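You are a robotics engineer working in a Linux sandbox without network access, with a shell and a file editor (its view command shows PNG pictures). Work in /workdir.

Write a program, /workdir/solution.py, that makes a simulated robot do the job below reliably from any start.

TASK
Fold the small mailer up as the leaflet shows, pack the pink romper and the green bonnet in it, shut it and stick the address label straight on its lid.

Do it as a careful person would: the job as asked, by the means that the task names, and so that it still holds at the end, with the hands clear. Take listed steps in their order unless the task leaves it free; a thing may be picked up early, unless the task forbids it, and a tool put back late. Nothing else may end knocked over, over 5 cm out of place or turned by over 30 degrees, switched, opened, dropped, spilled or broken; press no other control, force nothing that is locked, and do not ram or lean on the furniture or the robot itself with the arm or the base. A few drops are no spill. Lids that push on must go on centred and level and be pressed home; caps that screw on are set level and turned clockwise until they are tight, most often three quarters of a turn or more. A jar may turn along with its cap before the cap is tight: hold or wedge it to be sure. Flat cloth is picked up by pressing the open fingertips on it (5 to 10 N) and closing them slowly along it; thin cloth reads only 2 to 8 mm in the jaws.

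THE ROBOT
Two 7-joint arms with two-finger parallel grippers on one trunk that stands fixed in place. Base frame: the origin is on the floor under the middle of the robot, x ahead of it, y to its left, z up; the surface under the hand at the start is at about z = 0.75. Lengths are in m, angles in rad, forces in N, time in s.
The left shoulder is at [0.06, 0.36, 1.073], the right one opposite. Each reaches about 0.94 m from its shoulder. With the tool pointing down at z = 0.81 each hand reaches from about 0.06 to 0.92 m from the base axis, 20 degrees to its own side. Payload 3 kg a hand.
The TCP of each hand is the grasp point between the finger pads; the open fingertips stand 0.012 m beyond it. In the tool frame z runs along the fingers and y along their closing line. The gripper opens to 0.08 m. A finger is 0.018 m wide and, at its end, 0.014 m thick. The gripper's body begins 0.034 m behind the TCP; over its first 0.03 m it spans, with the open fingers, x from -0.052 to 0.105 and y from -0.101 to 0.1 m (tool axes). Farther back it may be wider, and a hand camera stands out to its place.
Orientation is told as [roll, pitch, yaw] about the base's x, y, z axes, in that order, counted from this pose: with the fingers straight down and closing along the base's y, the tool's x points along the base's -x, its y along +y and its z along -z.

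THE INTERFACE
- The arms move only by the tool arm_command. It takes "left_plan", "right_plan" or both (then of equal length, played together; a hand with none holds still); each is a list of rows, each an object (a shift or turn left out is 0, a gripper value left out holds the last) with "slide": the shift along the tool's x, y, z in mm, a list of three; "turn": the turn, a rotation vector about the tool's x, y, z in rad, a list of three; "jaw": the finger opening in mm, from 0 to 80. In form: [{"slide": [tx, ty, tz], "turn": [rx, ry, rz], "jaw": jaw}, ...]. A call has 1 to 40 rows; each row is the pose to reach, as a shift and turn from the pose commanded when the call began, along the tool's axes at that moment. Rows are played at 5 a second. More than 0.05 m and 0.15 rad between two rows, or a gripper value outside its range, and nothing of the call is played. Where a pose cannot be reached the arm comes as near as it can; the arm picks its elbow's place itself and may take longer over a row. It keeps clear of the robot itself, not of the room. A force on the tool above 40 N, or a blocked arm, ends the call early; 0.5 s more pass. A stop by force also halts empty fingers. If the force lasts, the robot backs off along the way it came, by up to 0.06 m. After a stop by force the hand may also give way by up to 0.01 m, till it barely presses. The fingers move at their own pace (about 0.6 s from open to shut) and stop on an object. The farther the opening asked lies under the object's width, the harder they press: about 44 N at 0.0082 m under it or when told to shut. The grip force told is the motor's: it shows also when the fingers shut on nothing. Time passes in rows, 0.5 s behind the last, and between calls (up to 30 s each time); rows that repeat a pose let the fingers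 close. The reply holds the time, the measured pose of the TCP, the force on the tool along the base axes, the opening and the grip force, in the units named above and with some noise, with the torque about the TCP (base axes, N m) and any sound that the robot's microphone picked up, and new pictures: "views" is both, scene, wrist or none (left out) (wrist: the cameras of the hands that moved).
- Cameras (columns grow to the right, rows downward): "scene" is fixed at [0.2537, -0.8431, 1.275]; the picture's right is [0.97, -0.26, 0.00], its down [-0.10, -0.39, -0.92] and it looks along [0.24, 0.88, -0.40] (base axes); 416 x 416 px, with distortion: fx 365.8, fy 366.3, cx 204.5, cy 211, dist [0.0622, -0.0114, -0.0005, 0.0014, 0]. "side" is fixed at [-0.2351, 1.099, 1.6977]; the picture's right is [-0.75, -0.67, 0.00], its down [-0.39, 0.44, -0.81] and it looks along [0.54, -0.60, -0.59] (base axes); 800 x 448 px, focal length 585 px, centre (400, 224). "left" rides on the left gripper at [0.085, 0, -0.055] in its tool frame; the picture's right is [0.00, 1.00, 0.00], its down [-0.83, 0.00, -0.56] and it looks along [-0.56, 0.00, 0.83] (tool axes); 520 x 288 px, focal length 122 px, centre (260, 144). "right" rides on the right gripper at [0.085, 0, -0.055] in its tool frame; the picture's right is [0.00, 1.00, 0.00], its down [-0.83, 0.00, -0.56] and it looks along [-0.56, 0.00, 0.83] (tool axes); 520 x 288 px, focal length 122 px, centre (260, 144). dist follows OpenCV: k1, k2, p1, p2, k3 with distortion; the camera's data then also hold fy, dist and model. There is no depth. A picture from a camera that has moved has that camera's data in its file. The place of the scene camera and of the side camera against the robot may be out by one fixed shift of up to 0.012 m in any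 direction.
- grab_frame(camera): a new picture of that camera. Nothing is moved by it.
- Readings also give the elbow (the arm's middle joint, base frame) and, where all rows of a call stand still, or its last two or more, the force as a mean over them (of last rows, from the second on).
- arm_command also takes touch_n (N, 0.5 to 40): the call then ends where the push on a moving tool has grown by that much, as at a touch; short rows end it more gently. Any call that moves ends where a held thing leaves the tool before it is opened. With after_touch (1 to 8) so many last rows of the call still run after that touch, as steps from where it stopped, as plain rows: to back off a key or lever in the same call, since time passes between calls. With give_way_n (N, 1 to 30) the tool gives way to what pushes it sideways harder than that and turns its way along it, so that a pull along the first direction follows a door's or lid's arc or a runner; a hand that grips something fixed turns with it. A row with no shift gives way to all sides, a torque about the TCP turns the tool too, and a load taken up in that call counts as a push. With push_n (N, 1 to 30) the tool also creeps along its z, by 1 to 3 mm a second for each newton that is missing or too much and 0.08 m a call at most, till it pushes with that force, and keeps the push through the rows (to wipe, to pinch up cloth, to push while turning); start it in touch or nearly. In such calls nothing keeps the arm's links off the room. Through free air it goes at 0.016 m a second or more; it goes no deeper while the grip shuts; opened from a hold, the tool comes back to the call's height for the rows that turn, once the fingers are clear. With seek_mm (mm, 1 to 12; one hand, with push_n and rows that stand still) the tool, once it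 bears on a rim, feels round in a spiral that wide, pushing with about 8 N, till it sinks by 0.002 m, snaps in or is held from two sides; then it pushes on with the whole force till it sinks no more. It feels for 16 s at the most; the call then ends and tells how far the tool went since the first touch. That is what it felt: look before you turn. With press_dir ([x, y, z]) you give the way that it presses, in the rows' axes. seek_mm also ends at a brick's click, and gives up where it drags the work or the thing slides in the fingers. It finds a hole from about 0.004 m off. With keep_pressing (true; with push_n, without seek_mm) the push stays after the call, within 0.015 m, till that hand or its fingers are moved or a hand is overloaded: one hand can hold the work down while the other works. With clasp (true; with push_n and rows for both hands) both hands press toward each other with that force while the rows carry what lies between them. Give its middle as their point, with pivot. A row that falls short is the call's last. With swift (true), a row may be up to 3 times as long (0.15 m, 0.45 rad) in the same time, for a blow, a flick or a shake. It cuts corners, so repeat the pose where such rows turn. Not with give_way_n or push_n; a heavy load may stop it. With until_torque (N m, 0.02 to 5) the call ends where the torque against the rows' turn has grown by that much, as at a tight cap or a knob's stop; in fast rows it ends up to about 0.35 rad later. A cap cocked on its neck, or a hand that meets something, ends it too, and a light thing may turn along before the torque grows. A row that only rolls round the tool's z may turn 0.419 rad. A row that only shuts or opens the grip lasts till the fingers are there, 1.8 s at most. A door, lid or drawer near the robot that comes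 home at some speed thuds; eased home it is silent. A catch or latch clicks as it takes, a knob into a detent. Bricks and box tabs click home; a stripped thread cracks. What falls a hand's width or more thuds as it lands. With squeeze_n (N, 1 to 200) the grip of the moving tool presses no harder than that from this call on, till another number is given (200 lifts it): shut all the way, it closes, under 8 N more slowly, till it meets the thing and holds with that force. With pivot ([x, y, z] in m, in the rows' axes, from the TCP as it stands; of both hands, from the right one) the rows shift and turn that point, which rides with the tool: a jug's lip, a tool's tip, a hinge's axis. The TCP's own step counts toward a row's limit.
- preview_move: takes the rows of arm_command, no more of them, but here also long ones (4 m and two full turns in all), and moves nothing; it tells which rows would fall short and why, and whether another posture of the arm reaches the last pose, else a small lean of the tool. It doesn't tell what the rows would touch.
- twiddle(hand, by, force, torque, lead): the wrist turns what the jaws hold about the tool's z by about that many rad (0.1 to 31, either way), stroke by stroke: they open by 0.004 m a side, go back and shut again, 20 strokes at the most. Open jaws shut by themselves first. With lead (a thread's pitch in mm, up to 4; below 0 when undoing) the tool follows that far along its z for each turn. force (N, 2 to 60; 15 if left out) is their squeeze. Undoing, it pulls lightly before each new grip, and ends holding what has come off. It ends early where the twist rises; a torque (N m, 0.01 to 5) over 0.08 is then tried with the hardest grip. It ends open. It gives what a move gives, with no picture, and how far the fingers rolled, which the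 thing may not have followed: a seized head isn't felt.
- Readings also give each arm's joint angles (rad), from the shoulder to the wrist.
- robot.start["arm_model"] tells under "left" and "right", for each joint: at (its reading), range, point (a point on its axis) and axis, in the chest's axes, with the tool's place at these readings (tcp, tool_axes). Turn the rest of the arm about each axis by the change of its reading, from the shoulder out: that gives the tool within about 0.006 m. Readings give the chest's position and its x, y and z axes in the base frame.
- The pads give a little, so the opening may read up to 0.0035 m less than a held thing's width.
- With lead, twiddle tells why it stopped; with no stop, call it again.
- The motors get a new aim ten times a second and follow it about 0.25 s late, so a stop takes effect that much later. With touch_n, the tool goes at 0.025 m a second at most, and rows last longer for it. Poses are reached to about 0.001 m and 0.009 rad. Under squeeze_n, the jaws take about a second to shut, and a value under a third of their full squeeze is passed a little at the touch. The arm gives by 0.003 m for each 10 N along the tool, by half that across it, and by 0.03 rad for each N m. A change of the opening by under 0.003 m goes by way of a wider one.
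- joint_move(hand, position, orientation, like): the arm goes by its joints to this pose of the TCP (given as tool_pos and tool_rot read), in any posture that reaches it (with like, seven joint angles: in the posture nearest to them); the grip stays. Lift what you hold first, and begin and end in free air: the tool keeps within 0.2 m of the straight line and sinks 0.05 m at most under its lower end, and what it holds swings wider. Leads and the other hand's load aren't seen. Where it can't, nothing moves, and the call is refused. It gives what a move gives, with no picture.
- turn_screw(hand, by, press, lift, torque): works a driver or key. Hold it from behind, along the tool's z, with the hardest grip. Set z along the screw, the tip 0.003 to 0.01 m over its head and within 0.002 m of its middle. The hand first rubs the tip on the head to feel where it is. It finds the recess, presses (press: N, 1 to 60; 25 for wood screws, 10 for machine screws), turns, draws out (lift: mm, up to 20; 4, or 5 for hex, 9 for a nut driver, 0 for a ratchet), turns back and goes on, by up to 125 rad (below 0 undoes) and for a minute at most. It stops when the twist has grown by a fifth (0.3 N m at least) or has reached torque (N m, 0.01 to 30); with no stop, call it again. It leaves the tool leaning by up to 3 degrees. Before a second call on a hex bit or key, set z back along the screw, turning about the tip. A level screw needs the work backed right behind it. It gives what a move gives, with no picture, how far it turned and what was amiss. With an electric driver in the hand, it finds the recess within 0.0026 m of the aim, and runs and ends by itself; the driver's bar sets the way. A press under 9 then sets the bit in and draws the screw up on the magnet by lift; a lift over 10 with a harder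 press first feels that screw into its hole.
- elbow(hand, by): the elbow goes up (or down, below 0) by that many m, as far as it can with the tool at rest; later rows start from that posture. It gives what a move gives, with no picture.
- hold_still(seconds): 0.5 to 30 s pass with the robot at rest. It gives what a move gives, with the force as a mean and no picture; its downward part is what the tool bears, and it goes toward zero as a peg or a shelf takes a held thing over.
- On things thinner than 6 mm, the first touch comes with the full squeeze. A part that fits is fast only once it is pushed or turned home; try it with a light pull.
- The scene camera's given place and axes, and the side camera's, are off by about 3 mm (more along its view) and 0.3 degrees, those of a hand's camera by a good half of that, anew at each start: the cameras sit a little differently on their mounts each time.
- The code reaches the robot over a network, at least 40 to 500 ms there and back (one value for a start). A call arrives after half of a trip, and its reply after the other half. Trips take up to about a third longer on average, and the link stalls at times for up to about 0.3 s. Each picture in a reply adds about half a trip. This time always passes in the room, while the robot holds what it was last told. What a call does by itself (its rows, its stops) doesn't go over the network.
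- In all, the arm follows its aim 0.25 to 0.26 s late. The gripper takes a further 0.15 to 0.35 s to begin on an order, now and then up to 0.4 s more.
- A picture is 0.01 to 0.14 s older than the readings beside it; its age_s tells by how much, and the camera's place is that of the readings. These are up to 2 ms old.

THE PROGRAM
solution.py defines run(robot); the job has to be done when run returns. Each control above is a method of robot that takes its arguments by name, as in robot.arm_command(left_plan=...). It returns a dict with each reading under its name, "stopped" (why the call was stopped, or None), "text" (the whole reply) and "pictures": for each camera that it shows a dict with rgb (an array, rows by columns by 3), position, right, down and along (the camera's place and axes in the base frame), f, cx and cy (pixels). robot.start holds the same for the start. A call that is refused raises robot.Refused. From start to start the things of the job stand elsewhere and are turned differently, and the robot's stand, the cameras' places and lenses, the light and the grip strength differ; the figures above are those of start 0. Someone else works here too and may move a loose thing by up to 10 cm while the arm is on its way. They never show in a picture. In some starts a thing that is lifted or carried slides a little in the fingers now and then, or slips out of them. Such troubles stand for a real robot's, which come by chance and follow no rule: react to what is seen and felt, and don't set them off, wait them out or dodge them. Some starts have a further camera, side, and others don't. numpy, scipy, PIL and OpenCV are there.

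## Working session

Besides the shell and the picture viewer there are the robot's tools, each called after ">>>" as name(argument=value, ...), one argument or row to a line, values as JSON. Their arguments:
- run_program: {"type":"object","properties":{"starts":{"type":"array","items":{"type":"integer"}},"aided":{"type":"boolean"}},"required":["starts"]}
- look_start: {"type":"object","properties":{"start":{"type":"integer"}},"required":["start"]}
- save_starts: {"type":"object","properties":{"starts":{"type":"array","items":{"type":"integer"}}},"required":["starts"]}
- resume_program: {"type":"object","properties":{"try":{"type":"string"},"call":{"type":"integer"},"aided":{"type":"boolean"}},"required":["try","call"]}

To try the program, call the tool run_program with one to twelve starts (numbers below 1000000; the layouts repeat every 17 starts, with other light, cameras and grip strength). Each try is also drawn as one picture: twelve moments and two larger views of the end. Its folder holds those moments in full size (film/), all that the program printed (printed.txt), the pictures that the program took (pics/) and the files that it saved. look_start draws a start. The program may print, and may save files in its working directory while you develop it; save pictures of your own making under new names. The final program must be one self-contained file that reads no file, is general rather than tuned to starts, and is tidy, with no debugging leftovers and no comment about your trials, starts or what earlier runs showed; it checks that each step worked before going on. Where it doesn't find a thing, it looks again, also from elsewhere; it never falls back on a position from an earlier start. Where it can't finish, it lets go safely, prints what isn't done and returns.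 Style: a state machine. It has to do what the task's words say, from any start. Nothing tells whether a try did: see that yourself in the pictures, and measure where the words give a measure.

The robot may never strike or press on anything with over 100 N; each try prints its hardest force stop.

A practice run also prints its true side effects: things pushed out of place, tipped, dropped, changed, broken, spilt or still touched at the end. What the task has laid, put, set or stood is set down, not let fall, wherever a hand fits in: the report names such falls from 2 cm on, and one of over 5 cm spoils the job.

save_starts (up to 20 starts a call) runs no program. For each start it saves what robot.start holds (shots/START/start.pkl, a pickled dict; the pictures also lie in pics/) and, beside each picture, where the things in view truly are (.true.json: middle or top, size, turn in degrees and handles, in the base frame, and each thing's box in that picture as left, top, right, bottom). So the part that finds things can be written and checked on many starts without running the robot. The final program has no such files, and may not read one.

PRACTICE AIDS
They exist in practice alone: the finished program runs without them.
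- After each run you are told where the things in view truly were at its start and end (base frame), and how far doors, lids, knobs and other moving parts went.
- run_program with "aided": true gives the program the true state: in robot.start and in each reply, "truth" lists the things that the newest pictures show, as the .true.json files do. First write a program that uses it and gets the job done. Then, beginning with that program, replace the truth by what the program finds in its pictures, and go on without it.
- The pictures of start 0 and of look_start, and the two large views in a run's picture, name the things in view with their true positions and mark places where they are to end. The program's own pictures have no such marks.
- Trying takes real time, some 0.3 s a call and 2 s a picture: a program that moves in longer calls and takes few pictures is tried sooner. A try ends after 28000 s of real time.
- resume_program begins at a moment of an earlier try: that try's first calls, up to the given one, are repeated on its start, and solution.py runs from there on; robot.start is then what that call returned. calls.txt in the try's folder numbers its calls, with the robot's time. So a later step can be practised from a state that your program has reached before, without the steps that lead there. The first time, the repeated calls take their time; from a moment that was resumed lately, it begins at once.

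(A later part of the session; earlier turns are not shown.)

```bash
cd /workdir && ls && ls src dev && wc -l src/* && cat src/a_geometry.py src/b_arms.py
```

```text
clear.py
dev
ik.py
mont.py
pics
runs
shots
solution.py
src
start0
t1.py
t10.py
t11.py
t12.py
t13.py
t14.py
t15.py
t16.py
t17.py
t18.py
t19.py
t2.py
t20.py
t21.py
t22.py
t23.py
t24.py
t25.py
t3.py
t4.py
t5.py
t6.py
t7.py
t8.py
t9.py
v
vis.py
dev:
base.py
data.py
e1.py
e10.py
e11.py
e12.py
e13.py
e14.py
e15.py
e16.py
e17.py
e18.py
e19.py
e2.py
e20.py
e21.py
e22.py
e23.py
e3.py
e4.py
e5.py
e6.py
e7.py
e8.py
e9.py
lab0.py
lab1.py
model.py
steps.py
steps2.py
survey.py

src:
a_geometry.py
b_arms.py
c_views.py
d_fit.py
e_things.py
f_eyes.py
g_paths.py
h_job.py
i_job2.py
  170 src/a_geometry.py
  159 src/b_arms.py
  123 src/c_views.py
  154 src/d_fit.py
  103 src/e_things.py
   70 src/f_eyes.py
  137 src/g_paths.py
  339 src/h_job.py
  243 src/i_job2.py
 1498 total
"""Fold the small mailer, pack the romper and the bonnet, shut it and stick the address label on its lid.

Lengths are in mm and angles in degrees, except where the robot's own interface is called.
Every path is written for the left hand, in the frame of the thing that it works on, and is mirrored for the right.
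"""
import math
from typing import NamedTuple, Optional

import cv2
import numpy as np
from scipy.spatial.transform import Rotation

# ---------------------------------------------------------------------------------------------------- geometry

LEFT, RIGHT = 1, -1
SIDE = {LEFT: 'left', RIGHT: 'right'}
TABLE = 750.0
DOWN = np.diag([-1.0, 1.0, -1.0])
FINGERTIP = (0, 0, 12)


def sin(angle):
    return math.sin(math.radians(angle))


def cos(angle):
    return math.cos(math.radians(angle))


def heading(x, y):
    return math.degrees(math.atan2(y, x))


def rot(axis, angle):
    if isinstance(axis, str):
        axis = np.eye(3)['xyz'.index(axis)]
    return Rotation.from_rotvec(np.asarray(axis, float) * math.radians(angle)).as_matrix()


def attitude(yaw=0.0, lean=0.0, tilt=0.0):
    """Tool axes of a hand that points down. Its top leans toward the robot and tilts toward its own side."""
    return rot('x', -tilt) @ rot('y', -lean) @ rot('z', yaw) @ DOWN


class Pose(NamedTuple):
    """A pose of a hand. With no jaw opening, the last one is kept."""
    tcp: np.ndarray
    axes: np.ndarray
    jaw: Optional[float] = None

    def shifted(self, x=0.0, y=0.0, z=0.0):
        return self._replace(tcp=self.tcp + (x, y, z))

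    def opened(self, jaw):
        return self._replace(jaw=jaw)

    def turned(self, turn, centre):
        return Pose(centre + turn @ (self.tcp - centre), turn @ self.axes, self.jaw)

    def point(self, tip=FINGERTIP):
        return self.tcp + self.axes @ tip


def tip_at(point, axes, jaw=None, tip=FINGERTIP):
    """The pose that puts the tool's point `tip` at `point`."""
    return Pose(np.asarray(point, float) - axes @ tip, axes, jaw)


def against(point, normal, axes, jaw=0.0, finger=0):
    """The pose that sets the leading corner of the shut fingertips, or of one finger (+1, -1), on a face."""
    across = (finger * (jaw / 2 + 1.3), finger * (jaw / 2 + 15)) if finger else (-15, 15)
    corners = np.array([(x, y, 12.0) for x in (-9, 9) for y in across])
    height = corners @ axes.T @ normal
    share = np.exp((height.min() - height) / 2.5)
    share /= share.sum()
    return tip_at(point + np.asarray(normal) * (share @ height - height.min()), axes, jaw, share @ corners)


class Frame:
    """A level frame on the table, given in the robot's base frame."""

    def __init__(self, x=0.0, y=0.0, yaw=0.0):
        self.x, self.y, self.yaw = x, y, yaw

    @property
    def origin(self):
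        return np.array([self.x, self.y, TABLE])

    @property
    def axes(self):
        return rot('z', self.yaw)

    def to_base(self, points):
        return self.origin + np.asarray(points, float) @ self.axes.T

    def from_base(self, points):
        return (np.asarray(points, float) - self.origin) @ self.axes

    def pose_to_base(self, side, pose):
        mirror = np.diag([1.0, side, 1.0])
        return Pose(self.to_base(mirror @ pose.tcp), self.axes @ mirror @ pose.axes @ mirror, pose.jaw)

    def pose_from_base(self, side, pose):
        mirror = np.diag([1.0, side, 1.0])
        return Pose(mirror @ self.from_base(pose.tcp), mirror @ self.axes.T @ pose.axes @ mirror, pose.jaw)


# -------------------------------------------------------------------------------------------------- the mailer
# Its frame lies under the middle of its floor, with x toward the lid.

CARD = 2.5
HALF_DEPTH, HALF_WIDTH, WALL, LID, TUCK = 48.5, 103.3, 65.0, 93.5, 59.0
FRONT_EDGE = -HALF_DEPTH - WALL


def rectangle(x0, x1, y0, y1):
    return [(x0, y0), (x1, y0), (x1, y1), (x0, y1)]


def blank_panels():
    """name: (parent, a point on the hinge, outward direction, outline), all as the blank lies flat."""
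    notch = [(-113.5, 10.5), (-106, 7.5), (-103, 0), (-106, -7.5), (-113.5, -10.5)]
    corner = [(246, 87), (256, 84.3), (263.3, 77), (266, 67)]
    ear = [(51.5, 100), (111, 100), (111, 119), (95.5, 144), (54.5, 144), (51.5, 140)]
    wing = [(115, 91.5), (200, 91.5), (181, 147.5), (156, 147.5), (141, 135.5), (128, 121), (119.5, 106.5)]
    panels = {
        'floor': (None, (0, 0), (1, 0), rectangle(-48.5, 48.5, -103.3, 103.3)),
        'front': ('floor', (-48.5, 0), (-1, 0), [(-48.5, -100), (-48.5, 100), (-113.5, 100), *notch, (-113.5, -100)]),
        'back': ('floor', (48.5, 0), (1, 0), rectangle(48.5, 113.5, -100, 100)),
        'lid': ('back', (113.5, 0), (1, 0), rectangle(113.5, 207, -91.5, 91.5)),
        'tuck': ('lid', (207, 0), (1, 0), [(207, 87), *corner, *[(x, -y) for x, y in corner[::-1]], (207, -87)]),
    }
    for side, word in SIDE.items():
        for name, parent, hinge, outline in (
                ('front ear', 'front', 100, [(-x, y) for x, y in ear]),
                ('back ear', 'back', 100, ear),
                ('wing', 'lid', 91.5, wing),
                ('outer', 'floor', 103.3, rectangle(-49.5, 49.5, 103.3, 168.3)),
                ('top', word + ' outer', 168.3, rectangle(-45.5, 45.5, 168.3, 175.3)),
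                ('inner', word + ' top', 175.3, [(-45.5, 175.3), (45.5, 175.3), (42.5, 238.5), (-42.5, 238.5)])):
            panels[f'{word} {name}'] = (parent, (0, side * hinge), (0, side), [(x, side * y) for x, y in outline])
    return panels


PANELS = blank_panels()


class Mailer(Frame):
    """Where the mailer is and how far each crease is folded. 'floor' is its rocking back about the back crease."""

    def __init__(self, x=0.0, y=0.0, yaw=0.0, folds=()):
        super().__init__(x, y, yaw)
        self.folds = {**dict.fromkeys(PANELS, 0.0), **dict(folds)}

    def copy(self):
        return Mailer(self.x, self.y, self.yaw, self.folds)

    def panel_places(self):
        """name: (turn, shift), which carry a point of the flat blank to its place in the base frame."""
        places = {None: (self.axes, self.origin)}
        for name, (parent, hinge, outward, _) in PANELS.items():
            if parent is None:
                fold, hinge = rot('y', self.folds[name]), (HALF_DEPTH, 0)
            else:
                fold = rot((outward[1], -outward[0], 0), self.folds[name])
            pivot = np.array([*hinge, CARD / 2])
            turn, shift = places[parent]
            places[name] = (turn @ fold, turn @ (pivot - fold @ pivot) + shift)
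        del places[None]
        return places
# ---------------------------------------------------------------------------------------------------- the arms

HOME = Pose(np.array([520.0, 220.0, 270.0]), attitude())
HOME_JOINTS = [0.15, 0.05, 0.15, 2.25, 0.0, 0.85, 0.3]
BASE = Frame()


class Trouble(Exception):
    """A step did not go as it should."""


class Arms:
    """Moves the hands along poses given in `frame`, and reads what they feel."""

    def __init__(self, robot):
        self.robot, self.reply, self.frame = robot, robot.start, BASE
        self.aims = {side: self.measured(side)._replace(jaw=min(80.0, self.width(side))) for side in SIDE}
        self.pressing, self.heard = set(), set()

    def reading(self, side, name):
        return np.array(self.reply[f'{SIDE[side]}_{name}'], float)

    def measured(self, side):
        axes = Rotation.from_euler('xyz', self.reading(side, 'tool_rot')).as_matrix() @ DOWN
        return Pose(self.reading(side, 'tool_pos') * 1000, axes)

    def resync(self, side):
        self.aims[side] = self.measured(side).opened(self.aims[side].jaw)

    def aimed(self, side):
        return self.frame.pose_from_base(side, self.aims[side])

    def actual(self, side):
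        return self.frame.pose_from_base(side, self.measured(side))

    def width(self, side):
        return float(self.reading(side, 'width')) * 1000

    def force(self, side):
        return self.reading(side, 'wrist_force') @ self.frame.axes * (1, side, 1)

    def downward(self, side):
        return (-self.aims[side].axes[2]).tolist()

    def rows(self, side, poses, step, turn):
        """The path through the poses, in the base frame, cut into rows that are short enough."""
        last, rows = self.aims[side], []
        for pose in poses:
            pose = self.frame.pose_to_base(side, pose.opened(last.jaw) if pose.jaw is None else pose)
            shift, spin = pose.tcp - last.tcp, Rotation.from_matrix(last.axes.T @ pose.axes).as_rotvec()
            count = math.ceil(max(1, np.linalg.norm(shift) / step, math.degrees(np.linalg.norm(spin)) / turn) - 1e-3)
            for k in np.arange(1, count + 1) / count:
                rows.append(Pose(last.tcp + shift * k, last.axes @ Rotation.from_rotvec(spin * k).as_matrix(), pose.jaw))
            last = pose
        return rows or [last]

    def plans(self, paths):
        plans = {}
        for side, rows in paths.items():
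            tcp, axes, _ = self.aims[side]
            plans[SIDE[side] + '_plan'] = [
                {'slide': ((row.tcp - tcp) @ axes).round(3).tolist(),
                 'turn': Rotation.from_matrix(axes.T @ row.axes).as_rotvec().round(5).tolist(),
                 'jaw': float(np.clip(row.jaw, 0, 80))} for row in rows]
        return plans

    def play(self, paths, **options):
        """One call. Tells how it ended: None, 'touch', or 'slip' where the robot missed a thing in its jaws."""
        try:
            self.reply = self.robot.arm_command(**self.plans(paths), **options)
        except self.robot.Refused as refusal:
            raise Trouble(f'a move was refused: {refusal}') from None
        self.pressing -= set(paths)
        if 'click' in self.reply['text']:
            self.heard.add('click')
        self.aims.update({side: rows[-1] for side, rows in paths.items()})
        stop, short = self.reply['stopped'], 'out of reach' in self.reply['text']
        for side in SIDE:
            if stop or short or (side in paths and 'push_n' in options):
                self.resync(side)
        if short:
            raise Trouble('a hand could not reach its place')
        if not stop:
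            return None
        if 'as much as was asked' in stop:
            return 'touch'
        if 'left the tool' in stop:
            return 'slip'
        raise Trouble(stop)

    def move_both(self, paths, step=45.0, turn=8.0, settle=0, **options):
        """Plays a path for each hand named, then `settle` rows at rest. Tells whether a touch ended it."""
        paths = {side: self.rows(side, poses, step, turn) for side, poses in paths.items()}
        count = max(map(len, paths.values())) + settle
        paths = {side: rows + rows[-1:] * (count - len(rows)) for side, rows in paths.items()}
        others = {side: [self.aims[side]] for side in SIDE if side not in paths and side not in self.pressing}
        done = slips = 0
        while done < count:
            part = {side: rows[done:done + 40] for side, rows in paths.items()}
            ending = self.play(part, **options)
            if ending == 'touch':
                return True
            if ending is None:
                done += 40
                continue
            slips += 1
            if slips > 3:
                raise Trouble('the grip keeps giving way')
            done += int(np.argmin(sum(self.distances(side, rows) for side, rows in part.items())))
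            if others:
                self.play(others)
        return False

    def distances(self, side, rows):
        tcp, width = self.measured(side).tcp, self.width(side)
        return np.array([np.linalg.norm(row.tcp - tcp) + 0.3 * abs(row.jaw - width) for row in rows])

    def move(self, side, *poses, **how):
        return self.move_both({side: poses}, **how)

    def shift(self, side, *shifts, **how):
        here = self.aimed(side)
        return self.move(side, *[here.shifted(*shift) for shift in shifts], **how)

    def jaws(self, side, *openings, **how):
        here = self.aimed(side)
        return self.move(side, *[here.opened(jaw) for jaw in openings], **how)

    def pin(self, side, force):
        """Presses straight down, and goes on pressing until this hand is moved again."""
        self.move(side, settle=4, push_n=force, keep_pressing=True, press_dir=self.downward(side))
        self.pressing.add(side)
        if self.force(side)[2] < force / 2:
            raise Trouble(f'the {SIDE[side]} hand found nothing to press on')

    def unpin(self, side):
        self.shift(side, (0, 0, 16), settle=2)
        self.resync(side)

    def wait(self, seconds):
        self.reply = self.robot.hold_still(seconds=seconds)

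    def reaches(self, side, poses):
        rows = [self.frame.pose_to_base(side, pose.opened(40)) for pose in poses]
        return 'fall short' not in self.robot.preview_move(**self.plans({side: rows}))['text']

    def home(self, side, pose=HOME):
        """Brings an arm that is in free air to a pose of the base frame, with its elbow up."""
        tcp, axes, _ = BASE.pose_to_base(side, pose)
        try:
            self.reply = self.robot.joint_move(
                hand=SIDE[side], position=(tcp / 1000).round(4).tolist(), like=HOME_JOINTS,
                orientation=Rotation.from_matrix(axes @ DOWN).as_euler('xyz').round(4).tolist())
        except self.robot.Refused as refusal:
            raise Trouble(f'a move was refused: {refusal}') from None
        self.pressing.discard(side)
        self.resync(side)
        if self.reply['stopped']:
            raise Trouble(self.reply['stopped'])
```

```bash
cd /workdir && cat src/c_views.py src/d_fit.py
```

```text
# ---------------------------------------------------------------------------------------------------- pictures

CARD_REDNESS = 0.2      # log(R/G) of the card above that of the table
TABLE_DEPTH = 560.0     # from the table's front edge to the stacked cartons, which are brown like the mailer


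def sample(image, pixels):
    pixels = (np.asarray(pixels) - 0.5).astype(np.float32)
    return cv2.remap(image, pixels[..., 0], pixels[..., 1], cv2.INTER_LINEAR)


def paint(mask, pixels, value=1):
    if len(pixels) > 2:
        cv2.fillPoly(mask, [((np.clip(pixels, -3e4, 3e4) - 0.5) * 16).astype(np.int32)], value, shift=4)


def hand_parts(jaw):
    """Corner points of the palm and the fingers' parts in the tool's frame, a little oversize."""
    def block(depth, *levels):
        return np.array([(x, y, z) for x in (-depth, depth) for z, *across in levels for y in across], float)
    parts = [block(23, (-33, -104, 104), (-50, -104, 104))]
    for inner in (jaw / 2, -jaw / 2 - 1e-3):
        out = math.copysign(1, inner)
        parts.append(block(11, (13, inner - out, inner + 16 * out), (-6, inner - out, inner + 17 * out)))
        parts.append(block(12, (-5, inner + out, inner + 17 * out), (-24, inner + 9 * out, inner + 29 * out),
                           (-36, inner + 4 * out, inner + 29 * out)))
    return parts


class View:
    """A picture, the camera that took it, and which of its pixels show card and which the table."""

    def __init__(self, camera, picture, mount, hands=(), table_edge=None):
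        self.camera, self.mount = camera, mount
        self.position = np.array(picture['position'], float) * 1000
        self.axes = np.array([picture['right'], picture['down'], picture['along']], float)
        self.focus = np.array([picture['f'], picture.get('fy', picture['f'])], float)
        self.centre = np.array([picture['cx'], picture['cy']], float)
        self.distortion = np.array(picture.get('dist', np.zeros(5)), float)
        self.rgb = np.asarray(picture['rgb'], np.float32)
        self.shape = self.rgb.shape[:2]
        self.clear = self.clear_of(hands)
        self.classify(table_edge)

    def placed(self, mount=None):
        """The camera's place and axes, corrected by how it sits on its mount (a shift and a turn)."""
        mount = self.mount if mount is None else mount
        return self.position + mount[:3] @ self.axes, Rotation.from_rotvec(np.radians(mount[3:])).as_matrix() @ self.axes

    def project(self, points, mount=None):
        """Pixels of points in the base frame; nan for those behind the camera."""
        position, axes = self.placed(mount)
        local = (np.asarray(points, float) - position) @ axes.T
        flat = local[..., :2] / np.where(local[..., 2:] > 8, local[..., 2:], np.nan)
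        if self.distortion.any():
            k1, k2, p1, p2, k3 = self.distortion
            x, y = flat[..., 0], flat[..., 1]
            r2 = np.minimum(x * x + y * y, 1.5)
            gain = 1 + r2 * (k1 + r2 * (k2 + r2 * k3))
            flat = np.stack([x * gain + 2 * p1 * x * y + p2 * (r2 + 2 * x * x),
                             y * gain + 2 * p2 * x * y + p1 * (r2 + 2 * y * y)], -1)
        return self.centre + self.focus * flat

    def clear_of(self, hands):
        """The pixels that the given hands (poses in the base frame) leave free."""
        clear = np.ones(self.shape, np.uint8)
        for hand in hands:
            for part in hand_parts(hand.jaw):
                pixels = self.project(hand.tcp + part @ hand.axes.T)
                if np.isfinite(pixels).all():
                    paint(clear, cv2.convexHull(pixels.astype(np.float32))[:, 0], 0)
        if self.camera in SIDE.values():
            clear[-self.shape[0] // 7:] = 0
        return clear.astype(bool)

    def within(self, table_edge):
        """The pixels that look at the table's plane short of the cartons."""
        rows, columns = np.indices(self.shape)
        flat = (np.stack([columns, rows], -1) + 0.5 - self.centre) / self.focus
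        rays = np.dstack([flat, np.ones(self.shape)]) @ self.axes
        reach = (TABLE - self.position[2]) / np.minimum(rays[..., 2], -1e-3)
        x, y = (self.position[k] + reach * rays[..., k] for k in (0, 1))
        near, far = (100, 1000) if table_edge is None else (table_edge.x - 90, table_edge.x + TABLE_DEPTH)
        return (rays[..., 2] < 0) & (near < x) & (x < far) & (abs(y) < 750)

    def classify(self, table_edge):
        soft = cv2.GaussianBlur(self.rgb, (0, 0), 0.7) + 8
        red, self.blue = np.log(soft[..., 0] / soft[..., 1]), np.log(soft[..., 2] / soft[..., 1])
        usable = self.clear & self.within(table_edge) & (soft[..., 1] > 26)
        olive = usable & (red + 0.35 * self.blue < -0.1) & (self.blue < -0.33)
        self.red = red - (np.median(red[olive]) if olive.sum() > 200 else 0.0)
        self.table = usable & (abs(self.red) < 0.07) & (self.blue < -0.25)
        self.card = usable & (abs(self.red - CARD_REDNESS - 0.03) < 0.13) & (abs(self.blue + 0.4) < 0.24)
        self.evidence = self.card.astype(np.float32) - self.table

    def plan(self, image, frame, half_size, height=0.0, cell=2.0):
        """The image as seen from straight above on a level plane. Rows run along x and columns along y."""
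        x, y = (np.arange(-half, half + cell / 2, cell) for half in half_size)
        points = np.stack(np.broadcast_arrays(x[:, None], y[None, :], height), -1)
        return sample(np.asarray(image, np.float32), np.nan_to_num(self.project(frame.to_base(points)), nan=-9))


def find_table_edge(views, beside):
    """A frame on the table's front edge, level with the place `beside`, its x pointing into the table."""
    frame, half, cell = Frame(400, beside.y), (300, 280), 1.0
    points = []
    for view in views:
        table = view.plan(view.table, frame, half, cell=cell)[:, ::8] > 0.5
        clear = view.plan(view.clear, frame, half, cell=cell)[:, ::8] > 0.5
        for k in range(table.shape[1]):
            runs = np.flatnonzero(np.convolve(table[:, k], np.ones(8), 'valid') == 8)
            if len(runs) and runs[0] > 15 and clear[runs[0] - 15:runs[0], k].all():
                points.append((frame.x - half[0] + (runs[0] - 0.5) * cell, k * 8 * cell - half[1]))
    if len(points) < 30:
        return None
    x, y = np.array(points).T
    lines = [(slope, x[k] - slope * y[k]) for slope in np.linspace(-0.2, 0.2, 41) for k in range(0, len(x), 5)]
    slope, at = max(lines, key=lambda line: np.sum(abs(x - line[0] * y - line[1]) < 2.5))
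    on_edge = abs(x - slope * y - at) < 3
    if on_edge.sum() < 25:
        return None
    slope, at = np.polyfit(y[on_edge], x[on_edge], 1)
    return Frame(at, beside.y, -heading(1, slope))
# ------------------------------------------------------------------------------ fitting the mailer to pictures

def along_outline(outline, spacing=5.0):
    """Points round a panel's outline, on its lower and upper face, and the outline's direction at each."""
    corners = np.array(outline, float)
    points, directions = [], []
    for start, end in zip(corners, np.roll(corners, -1, 0)):
        length = np.linalg.norm(end - start)
        for share in np.linspace(0, 1, math.ceil(length / spacing), endpoint=False):
            points.append(start + share * (end - start))
            directions.append((end - start) / length * (share > 0))
    flat = np.zeros((len(points), 1))
    return np.array([np.hstack([points, flat]), np.hstack([points, flat + CARD]), np.hstack([directions, flat])])


OUTLINES = {name: along_outline(panel[3]) for name, panel in PANELS.items()}
OUTLINE_ENDS = np.cumsum([outline.shape[1] for outline in OUTLINES.values()])
PLACE = ('x', 'y', 'yaw')


def outline_points(mailer):
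    """The lower points, the upper points and the directions of all outlines, in the base frame."""
    places = mailer.panel_places()
    return np.hstack([outline @ places[name][0].T + np.outer((1, 1, 0), places[name][1])[:, None]
                      for name, outline in OUTLINES.items()])


def varied(mailer, names, changes):
    mailer = mailer.copy()
    for name, change in zip(names, changes):
        if name in PLACE:
            setattr(mailer, name, getattr(mailer, name) + change)
        else:
            mailer.folds[name] += change
    return mailer


def silhouette(view, points):
    mask = np.zeros(view.shape, np.uint8)
    for face in view.project(points[:2]):
        for pixels in np.split(face, OUTLINE_ENDS[:-1]):
            paint(mask, pixels[np.isfinite(pixels[:, 0])])
    return mask


def overlap(mailer, views):
    """Card less table within the silhouettes, as a share of all the card in view."""
    points = outline_points(mailer)
    covered = sum(float(view.evidence[silhouette(view, points) > 0].sum()) for view in views)
    return covered / max(500.0, sum(float(view.card.sum()) for view in views))


def mismatch(mailer, views):
    """Table well inside the silhouettes and card well outside, as a share of all the card in view."""
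    points, wrong, card = outline_points(mailer), 0, 0
    for view in views:
        mask, brush = silhouette(view, points), np.ones((5, 5), np.uint8)
        around = cv2.dilate(mask, np.ones((41, 41), np.uint8)) > cv2.dilate(mask, brush)
        wrong += np.sum(view.table & (cv2.erode(mask, brush) > 0)) + np.sum(view.card & around)
        card += np.sum(view.card & (mask > 0))
    return wrong / card if card > 500 else 1.0


def search(mailer, views, spreads):
    """Shifts and folds the mailer, in ever smaller steps, till it covers the card in the pictures best."""
    names, scale = list(spreads), np.array(list(spreads.values()), float)

    def worth(changes):
        return overlap(varied(mailer, names, changes * scale), views) - 0.001 * changes @ changes

    best = np.zeros(len(names))
    top = worth(best)
    for step in (1.0, 0.5, 0.25, 0.12, 0.06):
        for _ in range(5):
            before = top
            for way in np.vstack([np.eye(len(names)), -np.eye(len(names))]):
                value = worth(best + step * way)
                if value > top:
                    best, top = best + step * way, value
            if top == before:
                break
    return varied(mailer, names, best * scale)


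def edge_matches(view, points, reach):
    """Where the silhouette's edges are in the picture: face and number of each point, its pixel and normal."""
    lower, upper, ahead = view.project(np.stack([points[0], points[1], points[0] + points[2]]))
    along = ahead - lower
    length = np.linalg.norm(along, axis=1)
    with np.errstate(invalid='ignore'):
        chosen = np.flatnonzero((length > 0.12) & np.isfinite(upper[:, 0]) & (abs(lower - view.centre) < view.centre).all(1))
    if not len(chosen):
        return chosen, chosen, np.zeros((0, 2)), np.zeros((0, 2))
    normal = along[chosen, ::-1] * (1, -1) / length[chosen, None]
    chosen, normal = np.tile(chosen, 2), np.vstack([normal, -normal])
    face = (np.sum((upper - lower)[chosen] * normal, 1) > 0).astype(int)
    pixel = np.stack([lower, upper])[face, chosen]

    def across(image, start, offsets):
        return sample(image, start[:, None] + np.asarray(offsets)[..., None] * normal[:, None])

    inside = across(silhouette(view, points).astype(np.float32), pixel, [-3, 1.5, 3, 4.5])
    offsets = np.arange(-reach - 4, reach + 5)
    card, table = (across(mask.astype(np.float32), pixel, offsets) for mask in (view.card, view.table))
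    count = 2 * reach + 1
    steps = np.minimum(card[:, :count] + card[:, 1:count + 1] + card[:, 2:count + 2],
                       table[:, 6:count + 6] + table[:, 7:count + 7] + table[:, 8:]) / 3
    good = (inside[:, 0] > 0.9) & (inside[:, 1:].max(1) < 0.3) & (steps.max(1) > 0.85)
    weight = np.where(steps > 0.85, np.exp(-(offsets[4:-4] / reach) ** 2), 1e-9)
    found = pixel + normal * ((weight @ offsets[4:-4]) / weight.sum(1))[:, None]
    for _ in range(2):
        colours = across(view.rgb, found, np.arange(-3.5, 3.6, 0.5))
        inner, outer = colours[:, :3].mean(1), colours[:, -3:].mean(1)
        contrast = np.sum((inner - outer) ** 2, 1) + 1e-6
        share = np.einsum('nkc,nc->nk', colours[:, 3:-3] - outer[:, None], inner - outer) / contrast[:, None]
        found = found + normal * np.clip((share.sum(1) - 4.5) * 0.5, -1.5, 1.5)[:, None]
    good &= contrast > 15 ** 2
    return face[good], chosen[good], found[good], normal[good]


def fit_edges(mailer, views, spreads, mount_spreads=None):
    """Least squares on the silhouette's edges. With mount_spreads, the cameras' mounts are corrected too.

    Returns the mailer and how uncertain each fitted number still is."""
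    names, cameras = list(spreads), sorted(mount_spreads or ())
    scale = np.concatenate([list(spreads.values()), *[mount_spreads[camera] for camera in cameras]])
    mounts = {view.camera: view.mount for view in views}
    changes = np.zeros(len(scale))
    for reach in (9, 6, 4, 3, 2):
        now = varied(mailer, names, changes)
        points = outline_points(now)
        nudged = [outline_points(varied(now, [name], [0.1])) for name in names]
        normal_matrix, pull = np.diag(scale ** -2.0), -changes / scale ** 2
        for view in views:
            face, chosen, found, normal = edge_matches(view, points, reach)
            pixel = view.project(points[face, chosen])
            slopes = np.zeros((len(scale), len(chosen), 2))
            for k, moved in enumerate(nudged):
                slopes[k] = view.project(moved[face, chosen]) - pixel
            if view.camera in cameras:
                first = len(names) + 6 * cameras.index(view.camera)
                for k in range(6):
                    slopes[first + k] = view.project(points[face, chosen], view.mount + 0.1 * np.eye(6)[k]) - pixel
            slopes = np.nan_to_num(np.sum(slopes * normal, -1) / 0.1)
            error = np.sum((found - pixel) * normal, 1)
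            weight = 0.5 / (1 + (3 * error / reach) ** 2)
            normal_matrix += slopes * weight @ slopes.T
            pull += slopes * weight @ error
        step = np.linalg.solve(normal_matrix, pull)
        changes += step
        for k, camera in enumerate(cameras):
            mounts[camera] += step[len(names) + 6 * k:][:6]
    doubt = np.sqrt(np.diag(np.linalg.inv(normal_matrix)))
    return varied(mailer, names, changes), dict(zip(names, doubt))
```

```bash
cd /workdir && cat src/e_things.py src/f_eyes.py
```

```text
# ------------------------------------------------------------------------ finding the garments and the label

GARMENT_SIZE, GARMENT_HEIGHT = (53.0, 148.0), 10.0
LABEL_SIZE = (80.0, 60.0)


class Plane(NamedTuple):
    """A frame of any slope."""
    origin: np.ndarray
    axes: np.ndarray

    def to_base(self, points):
        return self.origin + np.asarray(points, float) @ self.axes.T


def best_rectangle(image, cell, size, candidates, band):
    """Of the candidates (x, y, yaw from the plan's middle), the one that is brightest against what lies round it.

    Returns it and its contrast. The plan is nan where it is hidden."""
    along, depth = np.meshgrid(np.linspace(-0.42, 0.42, 9), band * np.array([0.3, 0.65, 1.0]))
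    probes = []
    for axis, way in ((0, 1), (0, -1), (1, 1), (1, -1)):
        for inward in (1, -1):
            probe = np.stack([way * (size[axis] / 2 - inward * depth), along * size[1 - axis]], -1).reshape(-1, 2)
            probes.append(probe[:, ::-1] if axis else probe)
    probes, best = np.array(probes) / cell, (None, -np.inf)
    middle, limit = (np.array(image.shape) - 1) / 2, np.array(image.shape) - 1
    xs, ys, yaws = candidates
    places = np.stack(np.meshgrid(xs, ys, indexing='ij'), -1).reshape(-1, 2)
    for yaw in yaws:
        cells = np.rint(middle + places[:, None, None] / cell + probes @ rot('z', yaw)[:2, :2].T).astype(int)
        cells = np.clip(cells, 0, limit)
        values = image[cells[..., 0], cells[..., 1]]
        steps = values[:, ::2] - values[:, 1::2]
        sides = np.nansum(steps, -1) / np.maximum(np.isfinite(steps).sum(-1), 14)
        contrast = (sides.mean(1) + np.sort(sides, 1)[:, :2].mean(1)) / 2
        if contrast.max() > best[1]:
            best = ((*places[contrast.argmax()], yaw), float(contrast.max()))
    return best


def around(centre, spans, steps):
    return [middle + np.arange(-span, span + step / 2, step) for middle, span, step in zip(centre, spans, steps)]


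def visible_plan(view, image, frame, half_size, height, cell):
    seen = view.plan(view.clear, frame, half_size, height, cell) > 0.9
    return np.where(seen, view.plan(image, frame, half_size, height, cell), np.nan)


def garment_colour(view, colour):
    if colour == 'pink':
        return view.clear & (view.red > 0.14) & (view.blue > -0.1) & (view.rgb.max(2) > 45)
    return view.clear & (view.red < -0.14) & (view.blue + 0.25 * view.red < -0.07) & (view.rgb.max(2) > 45)


def find_garment(view, colour, near, span):
    """The frame of the bagged garment within `span` of the frame `near`, its y along the bag, or None."""
    cell, half = 2.0, (span + 90, span + 90)
    colours = garment_colour(view, colour)
    patch = (view.plan(colours, near, half, GARMENT_HEIGHT, cell) > 0.5).astype(np.uint8)
    count, labels = cv2.connectedComponents(cv2.morphologyEx(patch, cv2.MORPH_CLOSE, np.ones((5, 5), np.uint8)))
    found = []
    for k in range(1, count):
        points = np.argwhere(labels == k) * cell - half
        if not 1200 < len(points) * cell ** 2 < 8000:
            continue
        lengthwise = np.linalg.eigh(np.cov(points.T))[1][:, 1]
        x, y, _ = near.to_base((*points.mean(0), 0))
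        guess, size = Frame(x, y, near.yaw + heading(*lengthwise) - 90), (80, 130)
        blue = visible_plan(view, view.blue, guess, size, GARMENT_HEIGHT, 1.0)
        table = view.plan(view.table, guess, size, GARMENT_HEIGHT, 1.0) > 0.5
        if table.sum() < 3000:
            continue
        bag = np.clip((blue - np.nanmedian(blue[table])) / 0.3, 0, 1)
        bag += 0.5 * view.plan(colours, guess, size, GARMENT_HEIGHT, 1.0)
        (x, y, yaw), contrast = best_rectangle(bag, 1.0, GARMENT_SIZE, around((0, 0, 0), (14, 36, 20), (2, 2, 2)), 14)
        found.append((contrast, Frame(*guess.to_base((x, y, 0))[:2], guess.yaw + yaw)))
    contrast, garment = max(found, key=lambda pair: pair[0], default=(0, None))
    return garment if contrast > 0.35 else None


def find_label(view, plane, span, turn, height=0.0):
    """The label's x, y and yaw in a plane, within `span` and `turn` of its middle, or None."""
    whiteness = np.log(view.rgb.min(2) + 10)
    half = (span + 65, span + 65)
    rough, contrast = best_rectangle(visible_plan(view, whiteness, plane, half, height, 1.0), 1.0, LABEL_SIZE,
                                     around((0, 0, 0), (span, span, turn), (3, 3, 4)), 7)
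    if contrast < 0.2:
        return None
    image = visible_plan(view, view.rgb.min(2), plane, half, height, 0.4)
    return best_rectangle(image, 0.4, LABEL_SIZE, around(rough, (3.2, 3.2, 4), (0.4, 0.4, 0.5)), 3.5)[0]


def find_free_middle(views, x, y):
    """The middle of the free stretch of table at `x`, between the things that lie left and right of `y`."""
    frame, half, cell = Frame(x, y), (50, 420), 4.0
    free = np.max([view.plan(view.table | view.card, frame, half, cell=cell) for view in views], 0) > 0.5
    taken = np.flatnonzero(np.convolve(free.mean(0) < 0.7, np.ones(5), 'same') == 5) * cell - half[1]
    left, right = taken[taken > 0].min(initial=half[1]), taken[taken < 0].max(initial=-half[1])
    if left - right < 490:
        return y
    return y + float(np.clip(0, right + 268, left - 268) if left - right > 536 else (left + right) / 2)
# ---------------------------------------------------------------------------------------------------- the eyes

WRIST_MOUNT = np.array([1.7, 1.7, 1.7, 0.2, 0.2, 0.2])
MOUNT_SPREADS = {'left': WRIST_MOUNT, 'right': WRIST_MOUNT, 'scene': np.array([7, 7, 8, 0.3, 0.3, 0.3])}
ALL_CAMERAS = tuple(MOUNT_SPREADS)
SETTLED = {'x': 4.0, 'y': 4.0, 'yaw': 2.0}
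MOVED = {'x': 50.0, 'y': 50.0, 'yaw': 12.0}
GOOD_MATCH = 0.03


class Eyes:
    """Takes pictures and finds the things of the job in them."""

    def __init__(self, robot, arms):
        self.robot, self.arms = robot, arms
        self.mounts = {camera: np.zeros(6) for camera in ALL_CAMERAS}
        self.table_edge = None

    def views(self, *cameras):
        hands = [self.arms.measured(side).opened(self.arms.width(side)) for side in SIDE]
        return [View(camera, self.robot.grab_frame(camera=camera)['pictures'][camera], self.mounts[camera],
                     hands, self.table_edge) for camera in cameras]

    def blank(self, views):
        """The flat blank, wherever it lies, or None."""
        guesses = [Mailer(x, y) for x in range(300, 701, 100) for y in range(-200, 201, 100)]
        blank = search(max(guesses, key=lambda guess: overlap(guess, views)), views, MOVED)
        blank, _ = fit_edges(blank, views, MOVED)
        return blank if mismatch(blank, views) < GOOD_MATCH else None

    def calibrate(self, blank, views):
        """Learns how each camera sits on its mount from several views of the flat blank."""
        for mount in self.mounts.values():
            mount[:] = 0
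        blank, _ = fit_edges(blank, views, MOVED, MOUNT_SPREADS)
        if mismatch(blank, views) > GOOD_MATCH:
            raise Trouble('the views of the blank do not agree')
        return blank

    def mailer(self, expected, views, folds):
        """The mailer near where it is expected or, failing that, farther off. `folds` are the uncertain creases."""
        found = []
        for place in (SETTLED, MOVED):
            rough = search(expected, views, {**place, **folds})
            mailer, _ = fit_edges(rough, views, {**SETTLED, **folds})
            found.append((mismatch(mailer, views), mailer))
            if found[-1][0] < GOOD_MATCH:
                return mailer
        wrong, mailer = min(found, key=lambda pair: pair[0])
        if wrong > 3 * GOOD_MATCH:
            raise Trouble('the mailer does not look as it should')
        return mailer

    def garment(self, colour, near, span):
        """The garment's frame, turned so that its free end lies along +y, or None."""
        view, = self.views('left')
        garment = find_garment(view, colour, near, span)
        if garment is None:
            return None
        ends = [Frame(garment.x, garment.y, (garment.yaw + turn + 215) % 360 - 215) for turn in (0, 180)]
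        return sorted(ends, key=lambda end: abs(end.yaw + 35))

    def packed(self, colour, box):
        """How much of the garment's colour shows within the mailer's walls, in square mm."""
        view, = self.views('left')
        return float(view.plan(garment_colour(view, colour), box, (46, 94), 25).sum()) * 4

    def label(self, camera, plane, span, turn, height=0.0):
        view, = self.views(camera)
        return find_label(view, plane, span, turn, height)
```

```bash
cd /workdir && cat src/g_paths.py
```

```text
# ------------------------------------------------------------------------------- poses of a hand at the mailer

def lookout(x, y, z, jaw=0.0):
    """A pose from which the hand's camera looks straight down."""
    return tip_at((x, y, z), attitude(lean=-30), jaw)


def flap_hook(way, gap, z):
    """Shut fingertips at the side flap's back edge (way 1) or front edge (way -1), `gap` short of it."""
    return against(np.array([way * (44.3 + gap), 200, z]), np.array([way, 0, 0]), attitude(yaw=60))


def floor_pin(x, z, lean):
    return tip_at((x, 45, z), attitude(lean=lean), 80, (-9, 0, 12))


def flap_pin(rocked):
    """Open fingertips on the side flap, which rocks with the floor about the back crease."""
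    return tip_at((89 - 89 * cos(rocked), 200, CARD + 89 * sin(rocked)), attitude(-90, 0, 15), 66, (9, 0, 12))


def front_push(crease, angle, depth, radius=None):
    """One finger, `depth` above its end, on the card ahead of the crease at x = `crease`, raised by `angle`."""
    radius = radius or crease - FRONT_EDGE
    point = (crease - radius * cos(angle) - 1.25 * sin(angle), 105, 1.25 + radius * sin(angle) - 1.25 * cos(angle))
    return tip_at(point, attitude(lean=22), 80, (-9, 0, 12 - depth))


def back_push(angle, depth, radius, y):
    """Shut fingers, `depth` above their end, behind the lid and the tuck flap, raised by `angle` with the back wall."""
    point = (HALF_DEPTH + radius * cos(angle) + 1.25 * sin(angle), y, 1.25 + radius * sin(angle) - 1.25 * cos(angle))
    return tip_at(point, attitude(lean=-np.clip((angle - 92) / 2, 0, 12)), 0, (9, 0, 12 - depth))


def wall_grip(angle, radius=38.0, y=70.0, tilt=10.0):
    """Fingers on either side of the front wall, their ends `radius` from its crease."""
    point = (-HALF_DEPTH - radius * cos(angle), y + (radius - 38) * sin(tilt) / cos(tilt), 1.25 + radius * sin(angle))
    return tip_at(point, rot('y', angle - 90) @ attitude(-90, 0, tilt))


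def tuck_grip(angle, radius=197.0):
    """Fingers on either side of the tuck flap while it stands in line with the back wall."""
    return tip_at((HALF_DEPTH + radius * cos(angle), 60, 1.25 + radius * sin(angle)),
                  rot('y', 90 - angle) @ attitude(-90, 0, 10))


def ear_face(wall, wall_angle, radius, fold, out, gap=0.0):
    """A point off the outer face of an ear of the back wall (1) or front wall (-1), and the face's normal."""
    up = np.array([wall * cos(wall_angle), 0, sin(wall_angle)])
    inward, side = np.array([-wall * sin(wall_angle), 0, cos(wall_angle)]), np.array([0.0, 1.0, 0.0])
    normal = side * sin(fold) - inward * cos(fold)
    hinge = (wall * HALF_DEPTH, 100, 1.25) + radius * up
    return hinge + out * (side * cos(fold) + inward * sin(fold)) + (1.25 + gap) * normal, normal


def front_ear_path(wall_angle):
    def finger(fold, out, corner, gap=0):
        return tip_at(ear_face(-1, wall_angle, 29, fold, out, gap)[0], attitude(lean=8), 0, (corner, -15, 12))
    return ([finger(0, 35, -9, gap) for gap in (14, 3)] + [finger(fold, 35, -9) for fold in (5, 15, 35, 55)]
            + [finger(75, 36, -9), finger(90, 42, -9)] + [finger(fold, 26, 9) for fold in (105, 120, 130)])


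def back_ear_paths(wall_angle, give):
    """Two strokes: from the side, under the lid's wing, and then from above. The wall gives way to the push."""
    def low(fold, yields=0, out=36, gap=0):
        return against(*ear_face(1, wall_angle + yields * give, 36, fold, out, gap), attitude(83, 21, 55))

    def high(fold, yields=0, out=36, gap=0):
        return against(*ear_face(1, wall_angle + yields * give, 33, fold, out, gap), attitude(10, 22), 80, -1)
    return ([low(0, 0, 58, 14), low(0, 0, 36, 14), low(0, 0, 36, 4), low(4, 10), low(12, 17), low(30, 15),
             low(50, 12), low(70, 6), low(88)],
            [high(45, 0, 56, 10), high(45, 0, 38, 8), high(55, 2), high(70, 4), high(90), high(105, -3),
             high(120, -5, 34), high(130, -7, 32), high(138, -8, 32)])


def scoop(y, z):
    return tip_at((0, y, z), attitude(90, 0, 38), 0, (9, 0, 12))


def under_flap(angle, yaw, tilt, radius, x):
    """Shut fingertips under the side flap, which is raised by `angle`."""
    gap = 1.25 + (9 * abs(sin(yaw)) + 15 * abs(cos(yaw))) * sin(min(90, angle + tilt))
    point = (x, HALF_WIDTH + radius * cos(angle) + gap * sin(angle), 1.25 + radius * sin(angle) - gap * cos(angle))
    return tip_at(point, attitude(yaw, 0, tilt), 0)


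def roller(y, z, jaw):
    """The inner finger's pad at `y`; the other finger stays outside the side wall."""
    return tip_at((-12, y + jaw / 2, z), attitude(), jaw)


def edge_pin(x, z):
    return tip_at((x, 52, z), attitude(lean=5), 40)


class Lid:
    """Places on the lid and its flaps. `tip` is how far the lid has come down from upright."""

    def __init__(self, back_wall):
        self.hinge = np.array([HALF_DEPTH + WALL * cos(back_wall), 0, 1.25 + WALL * sin(back_wall)])

    def point(self, tip, along, out=0.0):
        return self.hinge + (out * cos(tip) - along * sin(tip), 0, along * cos(tip) + out * sin(tip))

    def tuck_face(self, tip, fold, along, gap=0.0):
        normal = np.array([cos(tip + fold), 0, sin(tip + fold)])
        return self.point(tip, LID) + along * np.array([-normal[2], 0, normal[0]]) + (1.25 + gap) * normal, normal

    def tuck_push(self, fold, gap=0.0):
        return against(*self.tuck_face(0, fold, 46, gap), attitude()).shifted(y=22)

    def wing_push(self, fold, out=42.0, gap=0.0):
        normal = np.array([cos(fold), sin(fold), 0])
        point = self.point(0, 46) + (-out * sin(fold), 91.5 + out * cos(fold), 0) + (1.25 + gap) * normal
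        return against(point, normal, attitude(83, 21, 55))

    def front_finger(self, tip, fold, lean, gap=0.0):
        """Astride the ridge between lid and tuck flap, with the front finger on the flap."""
        return tip_at(self.tuck_face(tip, fold, 31, gap)[0], attitude(-90, lean), 46, (0, -24.3, 12))

    def rear_finger(self, tip, lean, jaw, back=31.0, out=0.0):
        """Astride the ridge, with the rear finger on the lid, `back` from the ridge."""
        return tip_at(self.point(tip, LID - back, 1.25 + out), attitude(-90, lean), jaw, (0, jaw / 2 + 1.3, 12))

    def pinch(self, tip, jaw):
        """Astride the ridge, with both fingers on the card: the opening sets the fold of the tuck flap."""
        return self.rear_finger(tip, tip - math.degrees(math.asin((jaw + 0.5) / 62)), jaw)


def garment_pinch(z):
    """In the garment's frame: the open fingers on its axis, one on the garment and one past its far end."""
    return tip_at((0, 48, z), attitude(), 78)


def label_pinch(y, z, slope, jaw, skew, depth=0.0):
    """The hand at the label's side edge. The point is on the lower finger's pad, `depth` from its end."""
    return tip_at((-31.5, y, z), attitude(0, skew, 90 - slope), jaw, (0, jaw / 2, 12 - depth))
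```

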